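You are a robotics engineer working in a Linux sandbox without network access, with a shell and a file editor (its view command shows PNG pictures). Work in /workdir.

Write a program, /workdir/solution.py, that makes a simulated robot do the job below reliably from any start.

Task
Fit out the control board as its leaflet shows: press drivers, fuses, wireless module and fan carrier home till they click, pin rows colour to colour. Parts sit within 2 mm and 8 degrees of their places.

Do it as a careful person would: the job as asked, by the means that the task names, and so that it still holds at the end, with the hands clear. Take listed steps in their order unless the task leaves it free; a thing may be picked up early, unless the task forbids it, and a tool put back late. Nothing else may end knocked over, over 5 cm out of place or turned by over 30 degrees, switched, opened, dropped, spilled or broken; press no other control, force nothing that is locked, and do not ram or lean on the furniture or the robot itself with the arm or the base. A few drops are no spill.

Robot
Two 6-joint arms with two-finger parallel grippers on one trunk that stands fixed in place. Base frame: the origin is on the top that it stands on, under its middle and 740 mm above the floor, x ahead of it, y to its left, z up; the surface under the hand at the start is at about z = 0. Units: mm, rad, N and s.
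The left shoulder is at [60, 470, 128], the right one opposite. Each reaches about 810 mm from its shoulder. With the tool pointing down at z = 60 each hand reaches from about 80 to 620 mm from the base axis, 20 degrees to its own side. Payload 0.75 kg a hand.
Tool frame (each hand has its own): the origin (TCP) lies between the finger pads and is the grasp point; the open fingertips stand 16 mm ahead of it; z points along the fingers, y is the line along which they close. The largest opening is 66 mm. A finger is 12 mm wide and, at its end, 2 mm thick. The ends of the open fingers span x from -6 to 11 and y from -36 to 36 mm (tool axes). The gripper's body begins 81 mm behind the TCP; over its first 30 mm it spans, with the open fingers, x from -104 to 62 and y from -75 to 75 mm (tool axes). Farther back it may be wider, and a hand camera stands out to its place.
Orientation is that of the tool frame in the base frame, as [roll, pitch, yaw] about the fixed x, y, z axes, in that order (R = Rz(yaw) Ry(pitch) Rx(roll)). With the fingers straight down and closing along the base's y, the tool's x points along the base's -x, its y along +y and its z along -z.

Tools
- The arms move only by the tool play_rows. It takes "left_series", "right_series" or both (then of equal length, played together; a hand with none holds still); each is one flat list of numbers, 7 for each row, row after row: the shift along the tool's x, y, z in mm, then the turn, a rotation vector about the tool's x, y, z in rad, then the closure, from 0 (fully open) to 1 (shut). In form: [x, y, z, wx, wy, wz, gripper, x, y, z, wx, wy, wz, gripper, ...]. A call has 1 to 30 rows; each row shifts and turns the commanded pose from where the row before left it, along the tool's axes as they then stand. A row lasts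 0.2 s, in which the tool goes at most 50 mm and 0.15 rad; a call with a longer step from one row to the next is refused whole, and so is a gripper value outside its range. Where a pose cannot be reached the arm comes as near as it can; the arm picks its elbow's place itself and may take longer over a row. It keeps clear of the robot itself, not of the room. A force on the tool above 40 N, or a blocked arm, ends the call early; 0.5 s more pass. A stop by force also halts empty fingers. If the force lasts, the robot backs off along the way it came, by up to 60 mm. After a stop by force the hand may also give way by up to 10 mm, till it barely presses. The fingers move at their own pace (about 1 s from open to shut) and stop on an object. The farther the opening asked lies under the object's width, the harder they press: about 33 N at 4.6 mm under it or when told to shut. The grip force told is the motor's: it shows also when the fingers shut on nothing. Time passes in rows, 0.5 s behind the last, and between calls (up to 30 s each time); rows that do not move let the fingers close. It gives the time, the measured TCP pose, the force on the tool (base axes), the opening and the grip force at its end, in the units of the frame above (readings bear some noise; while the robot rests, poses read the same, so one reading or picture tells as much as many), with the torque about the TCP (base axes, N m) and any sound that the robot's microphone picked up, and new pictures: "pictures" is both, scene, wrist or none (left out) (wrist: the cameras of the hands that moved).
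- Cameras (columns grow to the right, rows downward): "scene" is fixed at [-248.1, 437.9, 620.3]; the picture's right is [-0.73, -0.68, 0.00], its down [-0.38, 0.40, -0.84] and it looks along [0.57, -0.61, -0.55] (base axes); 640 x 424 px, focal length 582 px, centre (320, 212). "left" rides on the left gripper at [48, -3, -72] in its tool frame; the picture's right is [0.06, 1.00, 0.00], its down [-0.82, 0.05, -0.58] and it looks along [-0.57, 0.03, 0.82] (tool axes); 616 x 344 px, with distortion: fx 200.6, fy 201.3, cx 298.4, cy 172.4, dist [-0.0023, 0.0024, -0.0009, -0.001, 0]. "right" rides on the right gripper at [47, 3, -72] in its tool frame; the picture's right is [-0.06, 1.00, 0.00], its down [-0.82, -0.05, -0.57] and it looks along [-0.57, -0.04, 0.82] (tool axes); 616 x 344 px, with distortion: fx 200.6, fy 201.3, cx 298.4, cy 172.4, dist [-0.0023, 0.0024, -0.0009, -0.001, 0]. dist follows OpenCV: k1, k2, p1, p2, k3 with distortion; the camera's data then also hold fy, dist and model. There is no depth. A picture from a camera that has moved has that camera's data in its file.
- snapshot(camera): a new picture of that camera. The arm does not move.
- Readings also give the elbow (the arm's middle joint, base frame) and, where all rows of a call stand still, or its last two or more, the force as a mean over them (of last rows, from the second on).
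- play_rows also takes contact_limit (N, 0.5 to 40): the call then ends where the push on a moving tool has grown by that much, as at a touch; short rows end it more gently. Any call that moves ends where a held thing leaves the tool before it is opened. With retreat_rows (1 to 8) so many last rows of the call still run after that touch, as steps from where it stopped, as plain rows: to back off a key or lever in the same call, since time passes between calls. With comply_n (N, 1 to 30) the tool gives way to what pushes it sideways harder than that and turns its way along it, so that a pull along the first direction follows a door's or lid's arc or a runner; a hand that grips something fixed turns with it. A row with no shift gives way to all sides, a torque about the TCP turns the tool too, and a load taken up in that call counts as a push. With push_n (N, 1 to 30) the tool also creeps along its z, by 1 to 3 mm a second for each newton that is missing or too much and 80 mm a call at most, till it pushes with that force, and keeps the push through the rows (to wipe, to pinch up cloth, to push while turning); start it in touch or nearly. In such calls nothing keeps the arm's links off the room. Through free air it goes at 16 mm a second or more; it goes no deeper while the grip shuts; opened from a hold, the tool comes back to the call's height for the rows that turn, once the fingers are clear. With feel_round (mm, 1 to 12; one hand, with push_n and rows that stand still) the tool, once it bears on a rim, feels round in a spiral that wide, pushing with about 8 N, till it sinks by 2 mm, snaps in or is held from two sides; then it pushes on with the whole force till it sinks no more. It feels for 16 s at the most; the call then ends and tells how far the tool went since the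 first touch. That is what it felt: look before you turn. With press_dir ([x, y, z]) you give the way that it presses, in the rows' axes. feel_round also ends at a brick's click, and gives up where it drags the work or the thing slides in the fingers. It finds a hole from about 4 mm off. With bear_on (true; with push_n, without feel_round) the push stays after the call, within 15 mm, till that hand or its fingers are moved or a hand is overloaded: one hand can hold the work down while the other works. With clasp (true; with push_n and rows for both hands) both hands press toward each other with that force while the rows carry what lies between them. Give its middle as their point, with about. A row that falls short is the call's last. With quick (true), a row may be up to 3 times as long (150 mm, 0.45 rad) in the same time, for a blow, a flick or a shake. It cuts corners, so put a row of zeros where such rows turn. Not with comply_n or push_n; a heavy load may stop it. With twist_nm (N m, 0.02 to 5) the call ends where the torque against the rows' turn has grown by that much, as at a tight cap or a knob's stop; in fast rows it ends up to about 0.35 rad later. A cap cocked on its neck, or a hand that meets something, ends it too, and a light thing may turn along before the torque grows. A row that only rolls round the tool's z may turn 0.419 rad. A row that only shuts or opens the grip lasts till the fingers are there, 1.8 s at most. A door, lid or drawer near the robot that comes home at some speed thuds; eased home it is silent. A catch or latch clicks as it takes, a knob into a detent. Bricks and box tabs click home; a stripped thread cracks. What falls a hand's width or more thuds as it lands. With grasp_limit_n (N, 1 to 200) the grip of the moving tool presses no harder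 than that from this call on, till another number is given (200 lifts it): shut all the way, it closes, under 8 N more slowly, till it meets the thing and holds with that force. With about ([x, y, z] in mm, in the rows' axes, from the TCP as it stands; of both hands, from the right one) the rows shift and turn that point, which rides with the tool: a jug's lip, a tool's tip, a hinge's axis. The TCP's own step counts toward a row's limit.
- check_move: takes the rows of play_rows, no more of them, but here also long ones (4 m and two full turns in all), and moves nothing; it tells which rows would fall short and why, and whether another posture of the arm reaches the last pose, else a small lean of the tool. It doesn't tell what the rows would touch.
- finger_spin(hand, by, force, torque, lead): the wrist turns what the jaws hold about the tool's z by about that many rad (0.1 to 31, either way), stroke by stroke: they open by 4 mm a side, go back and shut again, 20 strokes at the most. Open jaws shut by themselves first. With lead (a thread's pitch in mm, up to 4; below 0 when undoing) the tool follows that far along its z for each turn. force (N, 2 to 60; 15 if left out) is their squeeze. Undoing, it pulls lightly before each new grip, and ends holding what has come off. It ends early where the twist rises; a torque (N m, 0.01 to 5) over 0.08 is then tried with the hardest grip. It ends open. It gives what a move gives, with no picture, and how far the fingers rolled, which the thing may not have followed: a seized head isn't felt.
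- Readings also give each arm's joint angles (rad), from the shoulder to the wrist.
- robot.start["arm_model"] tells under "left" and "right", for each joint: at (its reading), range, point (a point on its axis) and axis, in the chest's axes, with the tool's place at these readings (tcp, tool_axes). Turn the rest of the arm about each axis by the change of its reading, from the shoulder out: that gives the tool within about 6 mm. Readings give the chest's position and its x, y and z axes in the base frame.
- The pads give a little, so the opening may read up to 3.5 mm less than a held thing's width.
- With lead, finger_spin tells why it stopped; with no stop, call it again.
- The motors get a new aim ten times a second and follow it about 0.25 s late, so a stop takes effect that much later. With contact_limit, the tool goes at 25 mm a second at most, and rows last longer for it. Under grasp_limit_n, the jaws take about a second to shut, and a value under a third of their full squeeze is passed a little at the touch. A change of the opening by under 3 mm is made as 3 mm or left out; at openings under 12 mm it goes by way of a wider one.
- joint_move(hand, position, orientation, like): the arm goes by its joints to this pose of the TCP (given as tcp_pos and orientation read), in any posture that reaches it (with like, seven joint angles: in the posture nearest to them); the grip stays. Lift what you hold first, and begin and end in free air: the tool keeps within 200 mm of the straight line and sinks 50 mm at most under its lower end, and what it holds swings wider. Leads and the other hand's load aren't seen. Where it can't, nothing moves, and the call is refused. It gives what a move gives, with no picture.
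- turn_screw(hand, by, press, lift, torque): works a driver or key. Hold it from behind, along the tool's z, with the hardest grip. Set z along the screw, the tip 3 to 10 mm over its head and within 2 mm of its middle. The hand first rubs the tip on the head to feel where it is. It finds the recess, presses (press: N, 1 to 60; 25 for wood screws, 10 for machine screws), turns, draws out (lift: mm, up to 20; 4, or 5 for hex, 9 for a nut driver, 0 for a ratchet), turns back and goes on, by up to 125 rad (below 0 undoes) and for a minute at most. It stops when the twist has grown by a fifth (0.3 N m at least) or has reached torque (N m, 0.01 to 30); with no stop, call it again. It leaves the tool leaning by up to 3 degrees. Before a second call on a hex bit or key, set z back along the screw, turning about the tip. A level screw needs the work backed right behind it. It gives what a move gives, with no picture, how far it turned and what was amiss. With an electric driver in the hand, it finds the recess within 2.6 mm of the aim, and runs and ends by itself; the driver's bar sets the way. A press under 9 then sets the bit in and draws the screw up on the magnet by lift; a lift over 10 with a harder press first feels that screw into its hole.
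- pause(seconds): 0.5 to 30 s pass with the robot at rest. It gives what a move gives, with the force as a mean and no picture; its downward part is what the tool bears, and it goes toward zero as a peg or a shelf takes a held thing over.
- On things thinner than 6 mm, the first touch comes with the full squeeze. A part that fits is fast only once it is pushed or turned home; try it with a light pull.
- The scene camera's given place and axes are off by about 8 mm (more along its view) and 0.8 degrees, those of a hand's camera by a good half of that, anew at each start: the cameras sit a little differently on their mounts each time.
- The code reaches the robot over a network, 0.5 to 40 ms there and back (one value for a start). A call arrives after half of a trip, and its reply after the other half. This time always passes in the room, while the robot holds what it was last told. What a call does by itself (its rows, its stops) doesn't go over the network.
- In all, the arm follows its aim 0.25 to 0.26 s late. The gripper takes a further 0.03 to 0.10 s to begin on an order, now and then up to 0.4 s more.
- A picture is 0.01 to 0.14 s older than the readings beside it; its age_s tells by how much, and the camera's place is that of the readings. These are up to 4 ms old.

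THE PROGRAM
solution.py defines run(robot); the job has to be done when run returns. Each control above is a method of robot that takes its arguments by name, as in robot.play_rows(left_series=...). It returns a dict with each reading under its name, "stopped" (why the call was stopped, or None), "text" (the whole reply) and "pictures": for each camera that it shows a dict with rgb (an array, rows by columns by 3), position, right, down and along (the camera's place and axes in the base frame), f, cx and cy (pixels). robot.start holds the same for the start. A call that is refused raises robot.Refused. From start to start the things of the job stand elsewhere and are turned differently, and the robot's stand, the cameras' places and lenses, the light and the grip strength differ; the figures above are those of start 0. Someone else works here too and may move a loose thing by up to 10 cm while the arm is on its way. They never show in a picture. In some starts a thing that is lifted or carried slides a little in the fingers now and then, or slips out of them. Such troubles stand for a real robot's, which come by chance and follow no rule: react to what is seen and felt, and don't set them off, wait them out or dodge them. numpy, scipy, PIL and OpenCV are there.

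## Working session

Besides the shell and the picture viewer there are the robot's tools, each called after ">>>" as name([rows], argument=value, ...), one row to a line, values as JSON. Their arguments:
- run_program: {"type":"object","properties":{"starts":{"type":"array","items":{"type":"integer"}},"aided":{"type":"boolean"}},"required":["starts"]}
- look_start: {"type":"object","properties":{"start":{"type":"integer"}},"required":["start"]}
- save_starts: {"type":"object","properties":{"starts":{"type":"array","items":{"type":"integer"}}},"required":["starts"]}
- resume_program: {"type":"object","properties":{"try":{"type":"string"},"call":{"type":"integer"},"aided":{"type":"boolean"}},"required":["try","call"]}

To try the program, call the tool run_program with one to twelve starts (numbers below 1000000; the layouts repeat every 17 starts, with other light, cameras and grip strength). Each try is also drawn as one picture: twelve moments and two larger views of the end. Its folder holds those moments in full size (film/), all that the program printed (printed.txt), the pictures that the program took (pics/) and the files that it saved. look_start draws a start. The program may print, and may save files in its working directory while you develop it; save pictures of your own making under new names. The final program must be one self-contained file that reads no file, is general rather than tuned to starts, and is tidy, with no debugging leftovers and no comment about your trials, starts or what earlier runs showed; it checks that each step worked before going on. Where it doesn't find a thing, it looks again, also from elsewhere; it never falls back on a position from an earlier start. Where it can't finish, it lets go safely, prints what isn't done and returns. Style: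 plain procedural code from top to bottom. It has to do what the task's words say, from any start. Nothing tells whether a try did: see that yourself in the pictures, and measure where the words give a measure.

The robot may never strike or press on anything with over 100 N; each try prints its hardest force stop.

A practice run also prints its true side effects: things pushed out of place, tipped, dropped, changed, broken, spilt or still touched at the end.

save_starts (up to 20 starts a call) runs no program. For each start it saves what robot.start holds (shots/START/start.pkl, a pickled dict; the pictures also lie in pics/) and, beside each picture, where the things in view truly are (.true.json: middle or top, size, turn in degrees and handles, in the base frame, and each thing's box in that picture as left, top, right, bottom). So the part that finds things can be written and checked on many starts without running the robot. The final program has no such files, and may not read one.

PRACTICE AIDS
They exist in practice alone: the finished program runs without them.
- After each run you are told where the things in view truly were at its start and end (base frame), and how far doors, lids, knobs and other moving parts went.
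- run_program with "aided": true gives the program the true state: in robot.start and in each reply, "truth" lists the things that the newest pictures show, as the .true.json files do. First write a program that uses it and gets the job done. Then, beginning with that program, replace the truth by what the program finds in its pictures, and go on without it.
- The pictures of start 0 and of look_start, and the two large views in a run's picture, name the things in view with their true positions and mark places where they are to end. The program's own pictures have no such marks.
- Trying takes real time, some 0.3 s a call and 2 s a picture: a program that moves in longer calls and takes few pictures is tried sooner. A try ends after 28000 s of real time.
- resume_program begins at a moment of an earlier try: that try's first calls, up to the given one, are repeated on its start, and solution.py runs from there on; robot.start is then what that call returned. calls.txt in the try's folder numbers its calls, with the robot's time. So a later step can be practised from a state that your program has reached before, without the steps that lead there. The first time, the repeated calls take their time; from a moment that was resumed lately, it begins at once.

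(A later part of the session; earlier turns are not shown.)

>>> run_program(starts=[0], aided=true)

```text
start 0: the program ran to its end; ended at 24 s after 16 calls; force stops 0; side effects: none; picture: runs/003_start0/film.png
truly, at the start (base frame, mm): blue motor driver middle [349.0, 172.0, 7.0], turned 131.0 degrees; blue motor driver middle [338.0, 102.0, 12.0], turned 83.0 degrees; blue motor driver middle [422.0, 72.0, 7.0], turned 20.0 degrees; gold motor driver middle [379.0, -125.0, 7.0], turned 155.0 degrees; red fuse middle [151.0, 50.0, 3.0], turned 58.0 degrees; yellow fuse middle [380.0, 122.0, 3.0], turned -27.0 degrees; wireless module middle [369.0, -2.0, 7.0], turned -88.0 degrees; fan carrier middle [307.0, -359.0, 24.0], turned 28.0 degrees; spare gear middle [281.0, 234.0, 25.0], turned -90.0 degrees; board leaflet middle [568.0, -166.0, 133.0], turned -87.0 degrees; cover nut middle [281.0, 379.0, 97.0], turned -90.0 degrees; extruder cover middle [281.0, 424.0, 85.0], turned -90.0 degrees; stripped gear middle [281.0, 413.0, 68.0], turned -84.0 degrees; extruder leaflet middle [585.0, 424.0, 133.0], turned -90.0 degrees
truly, at the end (base frame, mm): blue motor driver middle [349.0, 172.0, 7.0], turned 131.0 degrees; blue motor driver middle [338.0, 102.0, 12.0], turned 83.0 degrees; blue motor driver middle [422.0, 72.0, 7.0], turned 20.0 degrees; gold motor driver middle [379.0, -125.0, 7.0], turned 155.0 degrees; red fuse middle [151.0, 50.0, 3.0], turned 58.0 degrees; yellow fuse middle [380.0, 122.0, 3.0], turned -27.0 degrees; wireless module middle [369.0, -2.0, 7.0], turned -88.0 degrees; fan carrier middle [307.0, -359.0, 24.0], turned 28.0 degrees; cover nut middle [281.0, 379.0, 97.0], turned -90.0 degrees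; extruder cover middle [281.0, 424.0, 85.0], turned -90.0 degrees; stripped gear middle [281.0, 413.0, 68.0], turned -84.0 degrees; spare gear middle [281.0, 234.0, 25.0], turned -90.0 degrees; extruder leaflet middle [585.0, 424.0, 133.0], turned -90.0 degrees; board leaflet middle [568.0, -166.0, 133.0], turned -87.0 degrees
gripper_force: 0.0
left_joint angles: [0.731, -0.333, 0.0, 1.84, -0.002, 1.639, 0.728]
left_elbow: [29.0, 498.0, 431.0]
right_tcp_pos: [379.7, -165.0, 192.8]
right_orientation: [-3.131, 0.506, -3.14]
right_force: [8.2, 9.7, 2.5]
right_moment: [-0.14, 0.15, -0.05]
right_finger_gap: 66.0
right_gripper_force: 0.0
right_joint angles: [0.942, 0.084, 0.0, 1.67, -0.456, 1.126, 1.087]
right_elbow: [110.2, -402.1, 422.0]
right joints allow a turn about the tool's z of: [1.92, -4.014]
chest position: [0.1, 0.0, 128.0]
chest axes: [[1.0, 0.0, 0.0], [0.0, 1.0, 0.0], [0.0, 0.0, 1.0]]
right [450. -80. 230.] err [-3.7  0.   1.7] [ 0.18 -0.31  0.19] None [-10.5, -13.3, -7.9] [0.937, 0.452, 0.0, 1.011, -0.424, 1.363, 0.955]
right [ 450. -166.  230.] err [ 0.   4.1 -8.4] [-0.68  0.72 -0.06] None [10.3, 11.2, 4.7] [0.815, 0.23, 0.0, 1.375, -0.4, 1.204, 0.894]
right [ 450. -260.  230.] err [ 0.8  2.1 -6. ] [-0.28  0.72 -0.07] None [8.9, 8.3, 5.1] [0.628, 0.014, 0.0, 1.653, -0.335, 1.077, 0.728]
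right [ 410. -260.  130.] err [ 0.4 -0.5 -0.9] [ 0.08  0.38 -0.28] None [7.1, 5.6, 1.5] [0.695, -0.014, 0.0, 2.018, -0.466, 0.784, 0.974]
right [ 410. -166.  130.] err [-1.5 -3.7  1.4] [ 0.43 -0.08 -0.07] None [-5.7, -9.6, -2.3] [0.878, 0.169, 0.0, 1.773, -0.506, 0.906, 1.136]
right [410. -80. 130.] err [-0.2 -2.3  2.6] [ 0.13 -0.31  0.17] None [-7.9, -11.9, -2.7] [1.0, 0.396, 0.0, 1.435, -0.504, 1.063, 1.19]
right [ 260. -160.  150.] err [ 3.3  3.6 -6. ] [-0.55 -0.31  0.16] None [8.2, 10.1, 0.4] [0.833, 0.267, 0.0, 1.562, 0.309, 1.618, 0.798]
right [ 240. -160.   80.] err [ 2.3 -0.1  6.6] [ 0.55 -0.99  0.01] None [2.8, 1.2, 4.9] [0.862, 0.267, 0.0, 1.761, 0.326, 1.398, 0.756]
right [ 240. -120.   60.] err [-1.6 -4.   2.7] [-0.08 -0.31  0.36] None [-6.5, -9.3, 0.9] [0.923, 0.387, 0.0, 1.665, 0.344, 1.375, 0.801]
right [ 240. -200.   60.] err [ 0.2  2.9 -5.2] [-0.44  0.61 -0.11] None [7.6, 8.5, -2.7] [0.799, 0.257, 0.0, 1.908, 0.321, 1.318, 0.667]
right [240.  60.  80.] err [ 3.9 -4.   1.4] [-0.08 -0.36 -0.4 ] None [-7.1, -11.3, -0.1] [1.101, 1.1, 0.0, 0.298, 0.407, 1.92, 1.213]
right [320. 100.  60.] err [-75.9 -43.3  21.9] [-0.02 -0.48 -0.2 ] None [-5.6, -8.8, 0.6] [1.101, 1.115, 0.0, 0.264, 0.408, 1.936, 1.218]
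right [ 350. -125.   60.] err [-78.1 -39.7  12.3] [-0.65  0.79 -0.07] None [8.9, 9.2, -0.7] [0.799, 0.36, 0.0, 1.682, 0.314, 1.44, 0.707]
right [ 290. -359.  120.] err [-76.3 -37.9  16.2] [ 0.71 -0.08 -0.12] None [7.6, 3.1, 0.6] [0.288, -0.29, 0.0, 2.255, 0.133, 1.593, 0.262]
```

```bash
cd /workdir; ls runs/003_start0 runs/003_start0/pics; head -c 2500 runs/003_start0/printed.txt; cat runs/003_start0/calls.txt | head -5
cat > sheet.py <<'EOF'
import sys, cv2, numpy as np
# usage: sheet.py out cols scale rot files...
out, cols, sc, rot = sys.argv[1], int(sys.argv[2]), float(sys.argv[3]), int(sys.argv[4])
ims=[]
for f in sys.argv[5:]:
    im=cv2.imread(f)
    if rot: im=cv2.rotate(im,cv2.ROTATE_180)
    im=cv2.resize(im,None,fx=sc,fy=sc,interpolation=cv2.INTER_CUBIC if sc>=1 else cv2.INTER_AREA)
    cv2.putText(im,f.split('/')[-1][:-4],(4,14),0,0.5,(0,255,255),1)
    ims.append(im)
h=max(i.shape[0] for i in ims); w=max(i.shape[1] for i in ims)
ims=[cv2.copyMakeBorder(i,0,h-i.shape[0],0,w-i.shape[1],cv2.BORDER_CONSTANT) for i in ims]
while len(ims)%cols: ims.append(np.zeros_like(ims[0]))
cv2.imwrite(out,np.vstack([np.hstack(ims[i:i+cols]) for i in range(0,len(ims),cols)]))
EOF
python3 sheet.py v/a.png 3 1 1 runs/003_start0/pics/*right.png
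```

```text
runs/003_start0:
calls.txt
film
film.png
pics
printed.txt
solution.py

runs/003_start0/pics:
000_left.json
000_left.png
000_right.json
000_right.png
000_scene.json
000_scene.png
002_right.json
002_right.png
003_right.json
003_right.png
004_right.json
004_right.png
006_right.json
006_right.png
007_right.json
007_right.png
008_right.json
008_right.png
009_right.json
009_right.png
011_right.json
011_right.png
012_right.json
012_right.png
013_right.json
013_right.png
014_right.json
014_right.png
016_right.json
016_right.png
017_right.json
017_right.png
018_right.json
018_right.png
020_right.json
020_right.png
/workdir/runs/003_start0 3.13.15 (main, Aug  5 2026, 12:25:43) [GCC 15.3.0] ['.link', 'solution.py', 'printed.txt', 'pics'] True
['Refused', 'start']
left [250. 300. 250.] err [ 2.4 -2.9  1.1] [ 0.21  0.11 -0.21] None [5.1, -4.9, 5.3] [0.733, -0.326, 0.0, 1.833, -0.002, 1.641, 0.73]
right [ 380. -166.  200.] err [-0.3  1.  -7.2] [-0.53  1.01 -0.21] None [8.2, 9.7, 2.5] [0.942, 0.084, 0.0, 1.67, -0.456, 1.126, 1.087]
time: 3.2
left_tcp_pos: [251.2, 298.7, 250.6]
left_orientation: [3.138, -0.002, 3.14]
left_force: [5.9, -5.8, 5.2]
left_moment: [0.21, 0.17, 0.01]
left_finger_gap: 66.0
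left_gripper_force: 0.0
left_joint angles: [0.731, -0.333, 0.0, 1.84, -0.002, 1.639, 0.728]
left_elbow: [29.0, 498.0, 431.0]
right_tcp_pos: [379.7, -165.0, 192.8]
right_orientation: [-3.131, 0.506, -3.14]
right_force: [8.2, 9.7, 2.5]
right_moment: [-0.14, 0.15, -0.05]
right_finger_gap: 66.0
right_gripper_force: 0.0
right_joint angles: [0.942, 0.084, 0.0, 1.67, -0.456, 1.126, 1.087]
right_elbow: [110.2, -402.1, 422.0]
right joints allow a turn about the tool's z of: [1.92, -4.014]
chest position: [0.1, 0.0, 128.0]
chest axes: [[1.0, 0.0, 0.0], [0.0, 1.0, 0.0], [0.0, 0.0, 1.0]]
right [450. -80. 230.] err [-3.7  0.   1.7] [ 0.18 -0.31  0.19] None [-10.5, -13.3, -7.9] [0.937, 0.452, 0.0, 1.011, -0.424, 1.363, 0.955]
right [ 450. -166.  230.] err [ 0.   4.1 -8.4] [-0.68  0.72 -0.06] None [10.3, 11.2, 4.7] [0.815, 0.23, 0.0, 1.375, -0.4, 1.204, 0.894]
right [ 450. -260.  230.] err [ 0.8  2.1 -6. ] [-0.28  0.72 -0.07] None [8.9, 8.3, 5.1] [0.628, 0.014, 0.0, 1.653, -0.335, 1.077, 0.728]
right [ 410. -260.  130.] err [ 0.4 -0.5 -0.9] [ 0.08  0.38 -0.28] None [7.1, 5.6, 1.5] [0.695, -0.014, 0.0, 2.018, -0.466, 0.784, 0.974]
right [ 410. -166.  130.] err [-1.5 -3.7  1.4] [ 0.43 -0.08 -0.07] None [-5.7, -9.6, -2.3] [0.878, 0.169, 0.0, 1.773, -0.506, 0.906, 1.136]
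right [410. -80. 130.] err [-0.2 -2.3  2.6] [ 0.13 -0.31  0.17] None [-7.9, -11.9, -2.7] [1.0, 0.396, 0.0, 1.435, -0.504, 1.063, 1.19]
right [ 260. -160.  150.] err [ 3.3  3.6 -6. ] [-0.55 -0.31  0.16] None [8.2, 10.1, 0.4] [0.833, 0.267, 0.0, 1.562, 0.309, 1.618, 0.798]
right [ 240. -160.   80.] err [ 2.3 -0.1  6.6] [ 0.55 -0.99  0.01] None [2.8, 1.2, 4.9] [0.862, 0.267, 0.0, 1.761, 0.326, 1.398, 0.756]
right [ 240. -120.   60.] err [-1.6 -4.   2.7] [-0.08 -0.31  0.36] None [-6.5, -9.3, 0.9] [0.923, 0.387, 0.0, 1.665, 0.344, 1.375, 0.801]
right [ 240. -200.   60.] err [ 0.2  2.9 -5.2] [-0.44  0.61 -0.11] None [7.6, 8.5, -2.7] [0.1 1.7 s play_rows
2 3.2 s play_rows
3 4.6 s play_rows
4 5.7 s play_rows
5 7.0 s play_rows
```

View /workdir/v/a.png

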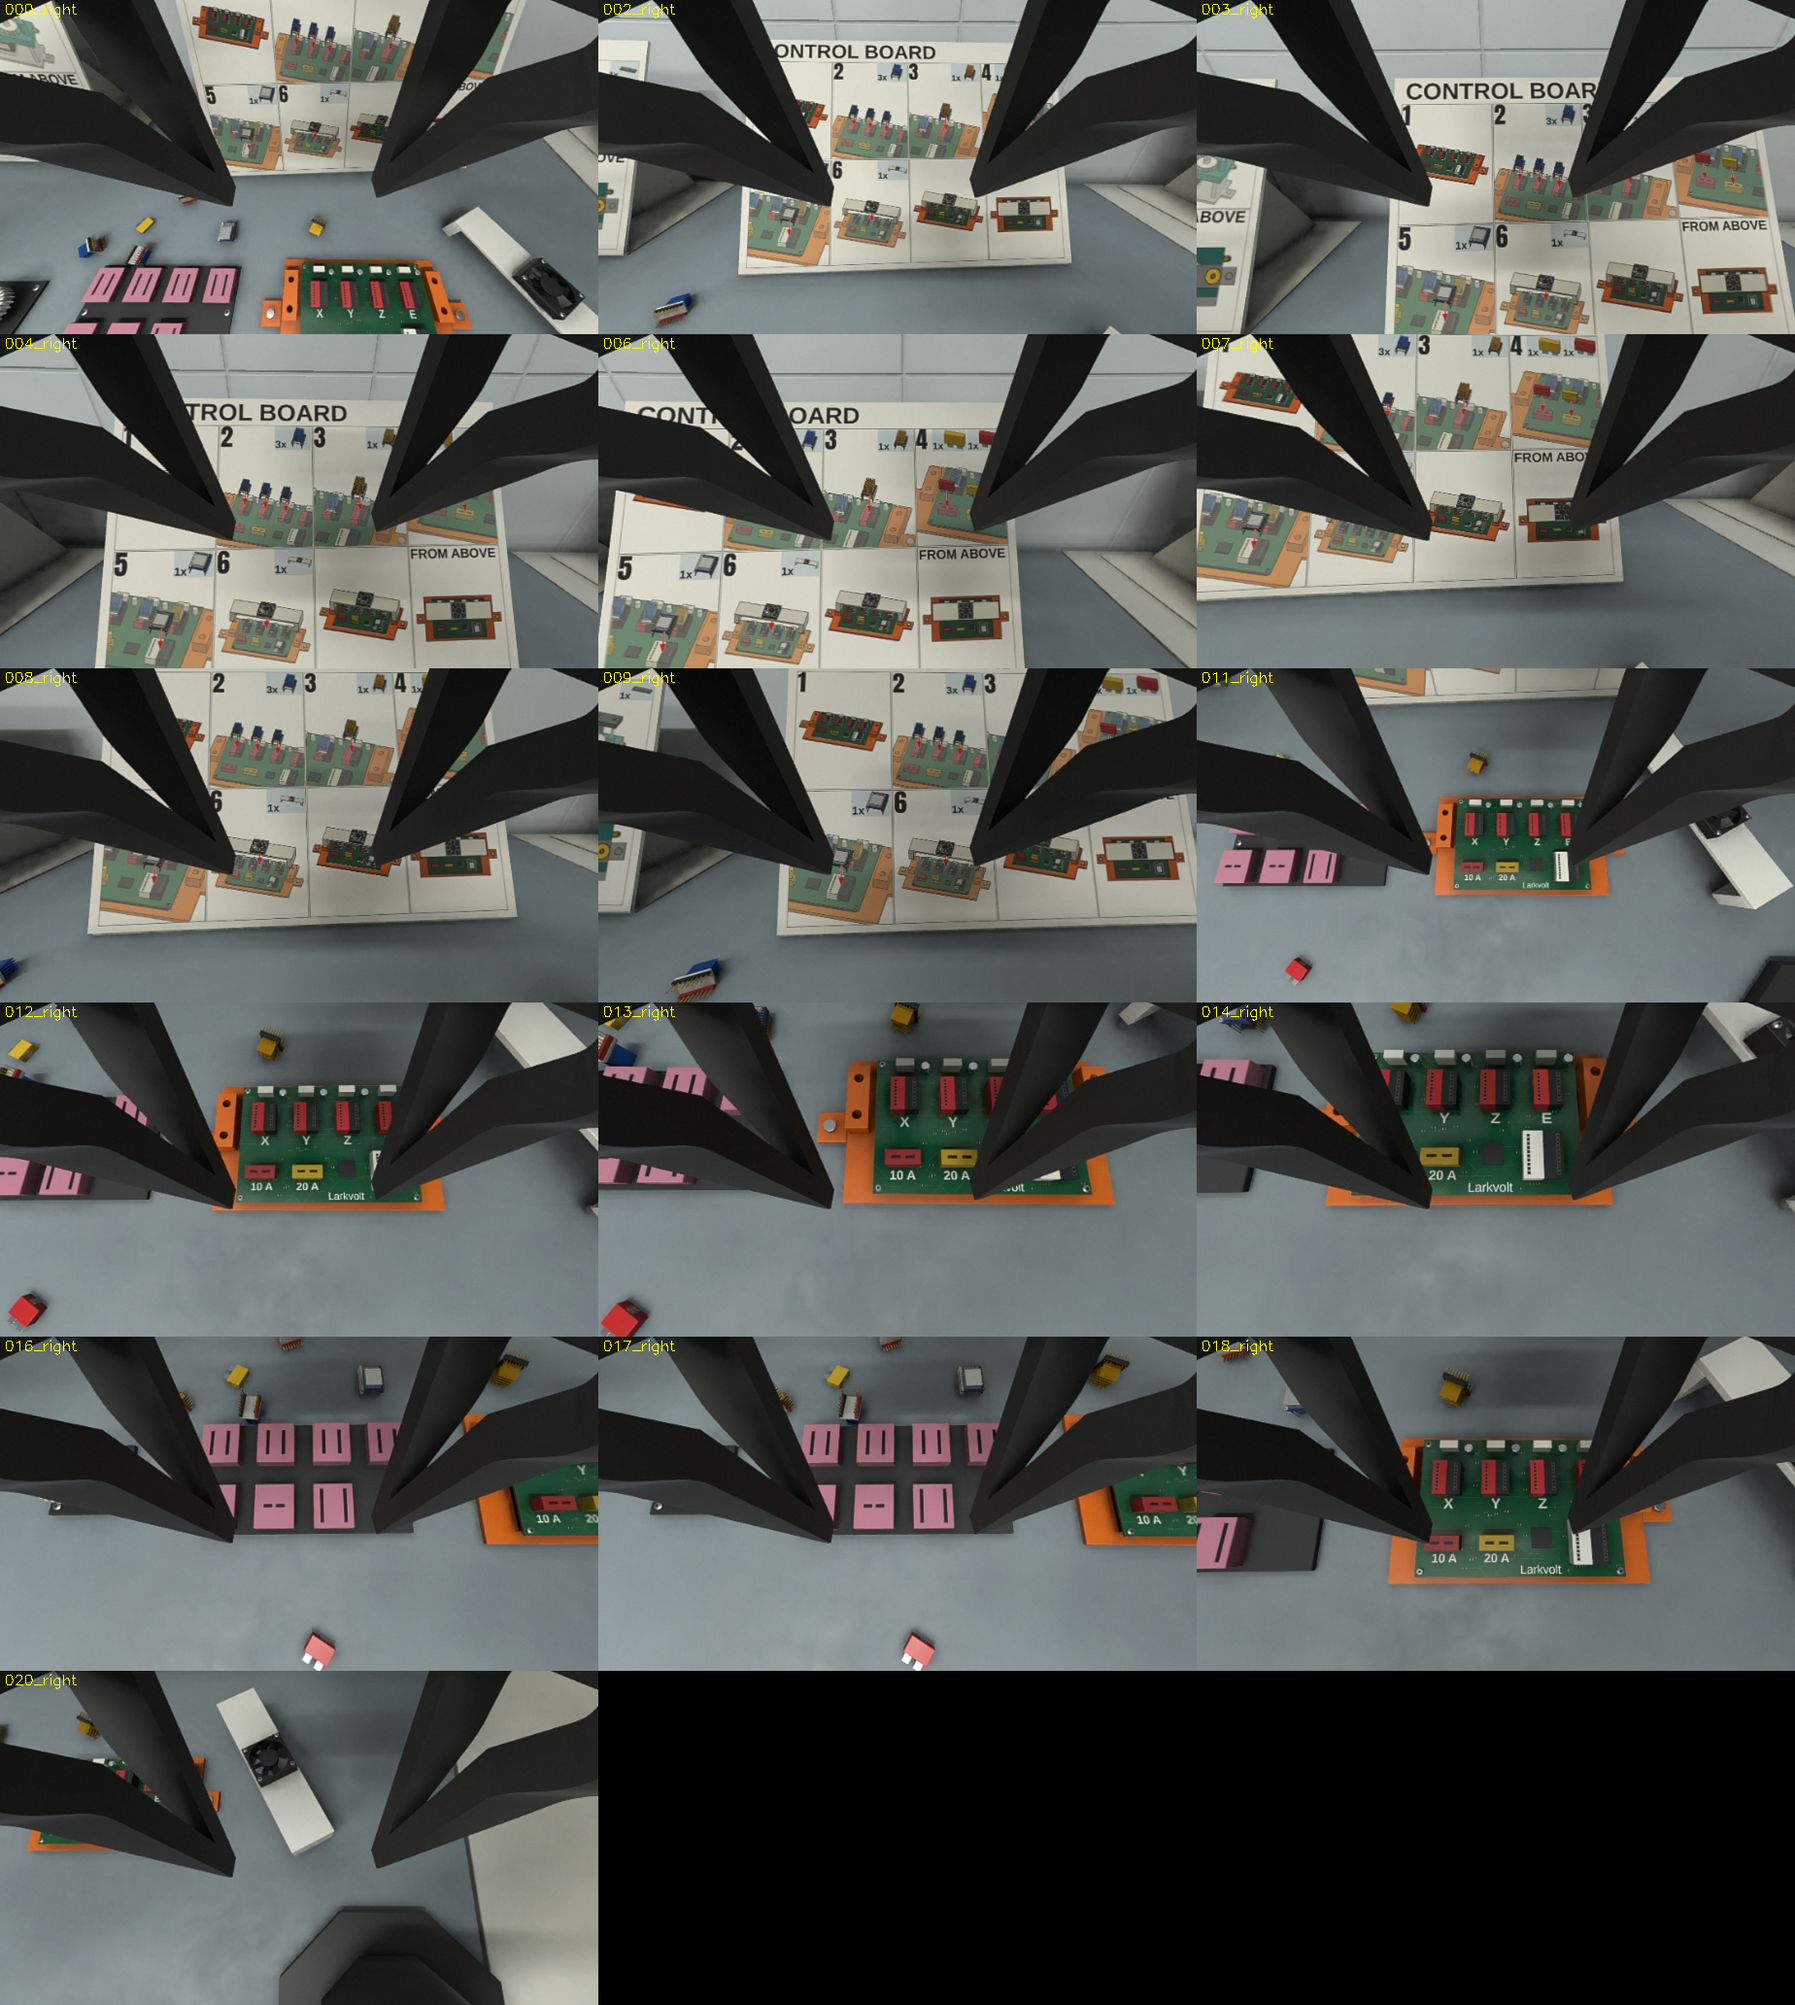

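```bash
cd /workdir; cat > crop.py <<'EOF'
import sys, cv2, numpy as np
# usage: crop.py out cols scale rot  file:x0,y0,x1,y1 ...   (coordinates after rotation)
out, cols, sc, rot = sys.argv[1], int(sys.argv[2]), float(sys.argv[3]), int(sys.argv[4])
ims=[]
for a in sys.argv[5:]:
    f,b=a.split(':'); x0,y0,x1,y1=map(int,b.split(','))
    im=cv2.imread(f)
    if rot: im=cv2.rotate(im,cv2.ROTATE_180)
    im=cv2.resize(im[y0:y1,x0:x1],None,fx=sc,fy=sc,interpolation=cv2.INTER_CUBIC)
    cv2.putText(im,f.split('/')[-1][:-4],(4,14),0,0.5,(0,255,255),1)
    ims.append(im)
h=max(i.shape[0] for i in ims); w=max(i.shape[1] for i in ims)
ims=[cv2.copyMakeBorder(i,0,h-i.shape[0],0,w-i.shape[1],cv2.BORDER_CONSTANT) for i in ims]
while len(ims)%cols: ims.append(np.zeros_like(ims[0]))
cv2.imwrite(out,np.vstack([np.hstack(ims[i:i+cols]) for i in range(0,len(ims),cols)]))
EOF
P=runs/003_start0/pics; python3 crop.py v/a.png 2 3.5 1 $P/008_right.png:205,0,415,130 $P/007_right.png:220,0,430,130 $P/004_right.png:100,215,320,344 $P/004_right.png:320,215,540,344 $P/013_right.png:210,30,430,215 $P/014_right.png:210,30,430,215
```

```text
(no output)
```

View /workdir/v/a.png

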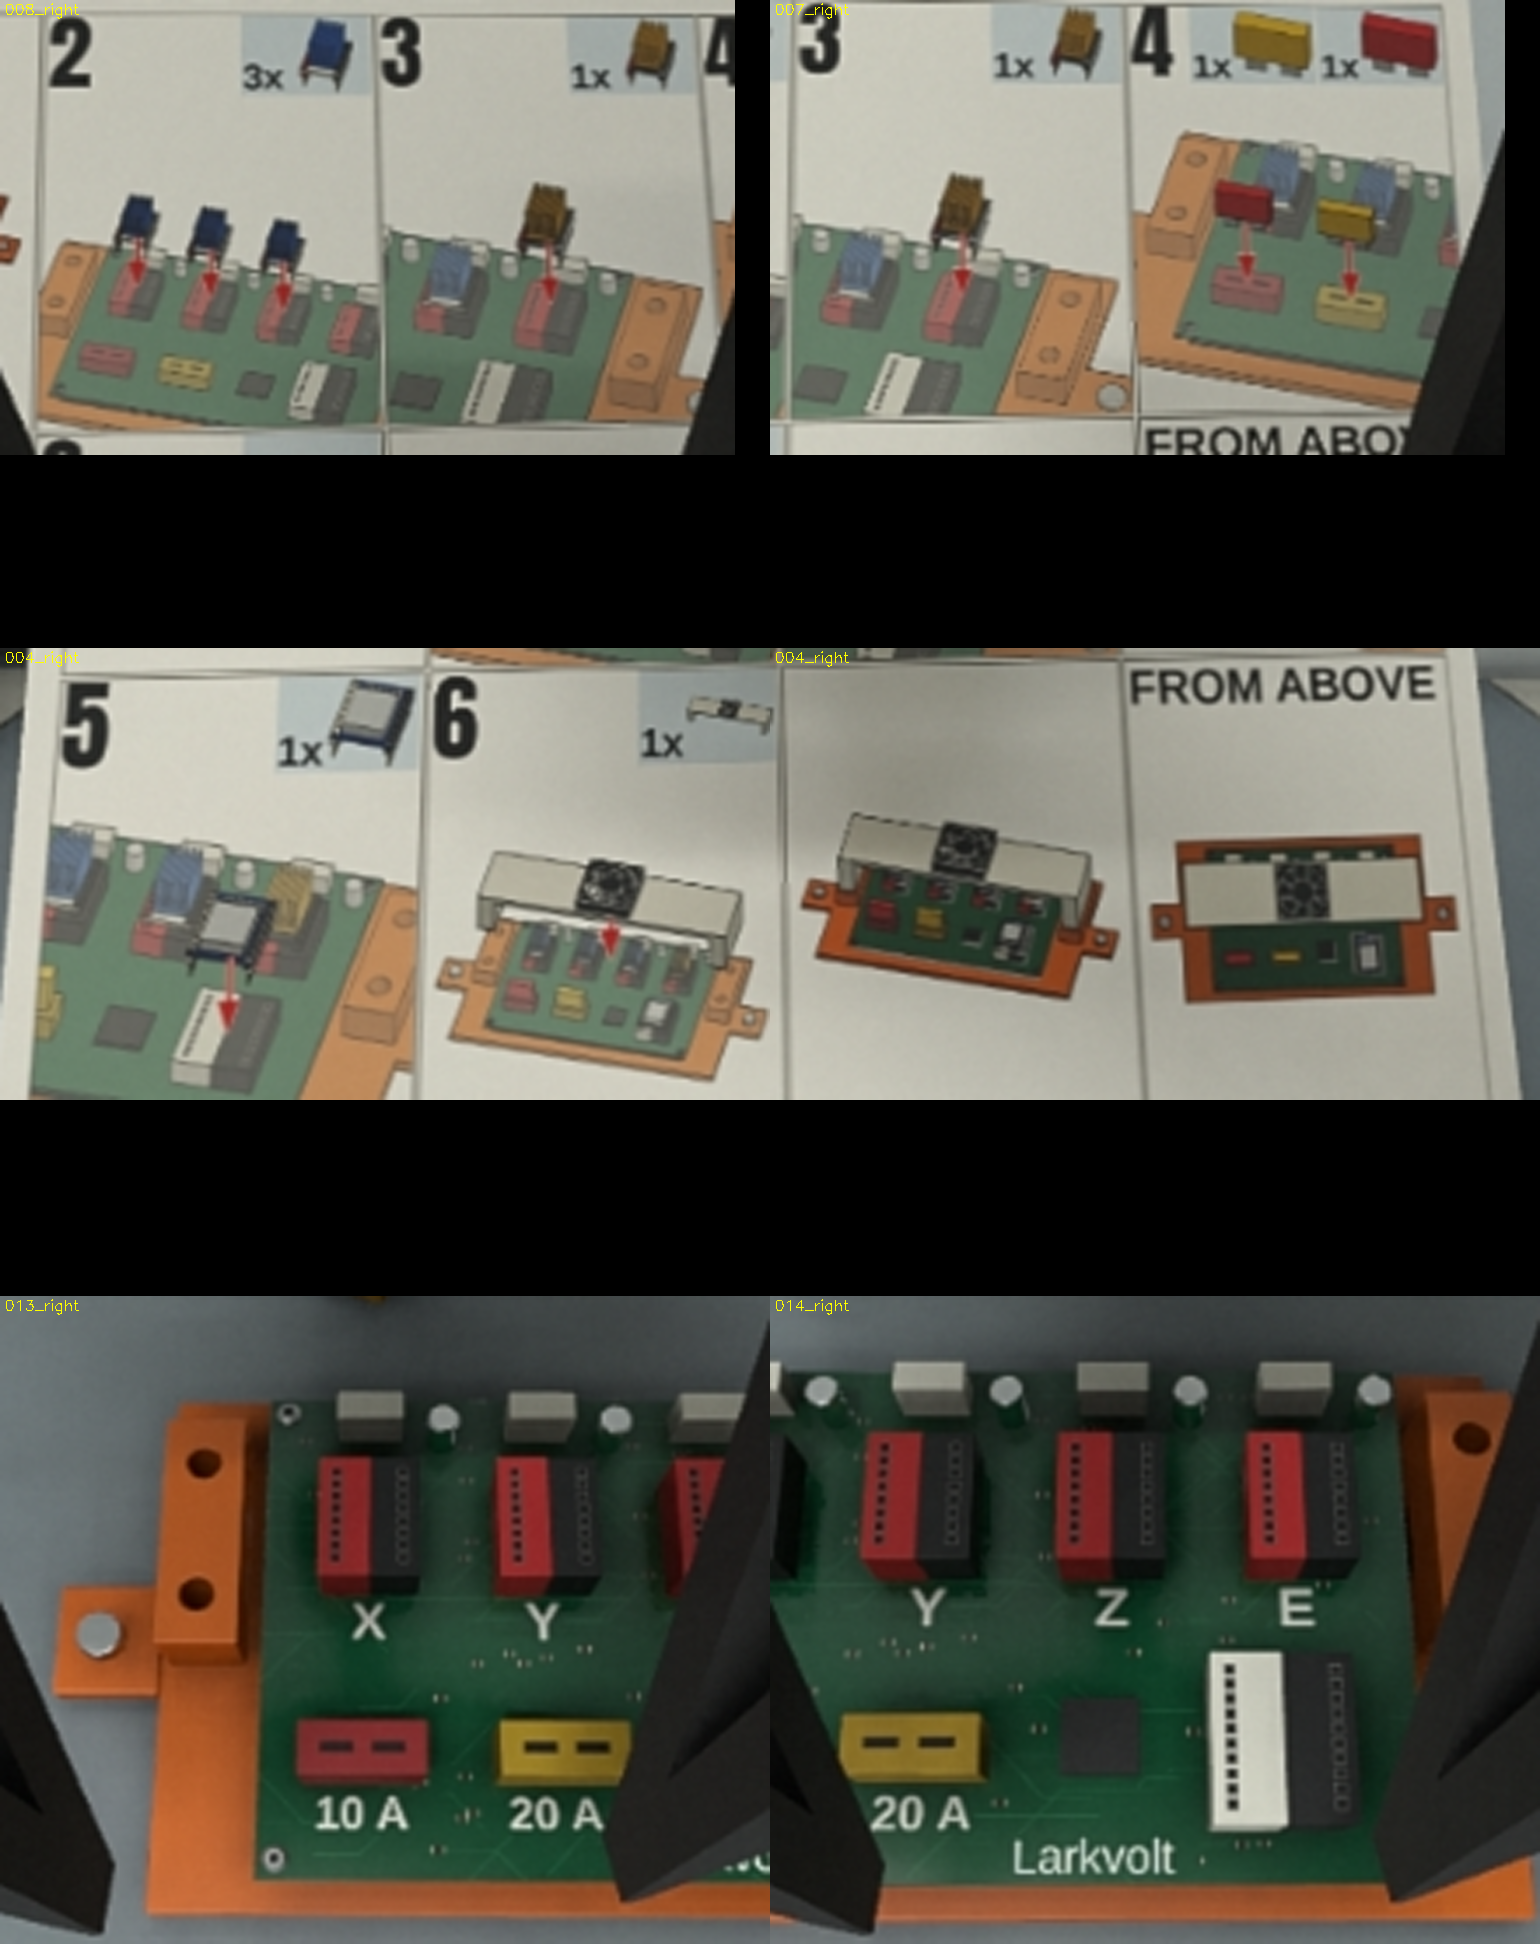

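```bash
cd /workdir; A=""; for s in 1 2 3 4 5 6 7 8 9 10 11 12 13 14 15 16; do cp shots/$s/pics/000_right.png v/r$s.png; A="$A v/r$s.png:150,0,530,344"; done; python3 crop.py v/a.png 4 1.2 1 $A
```

```text
(no output)
```

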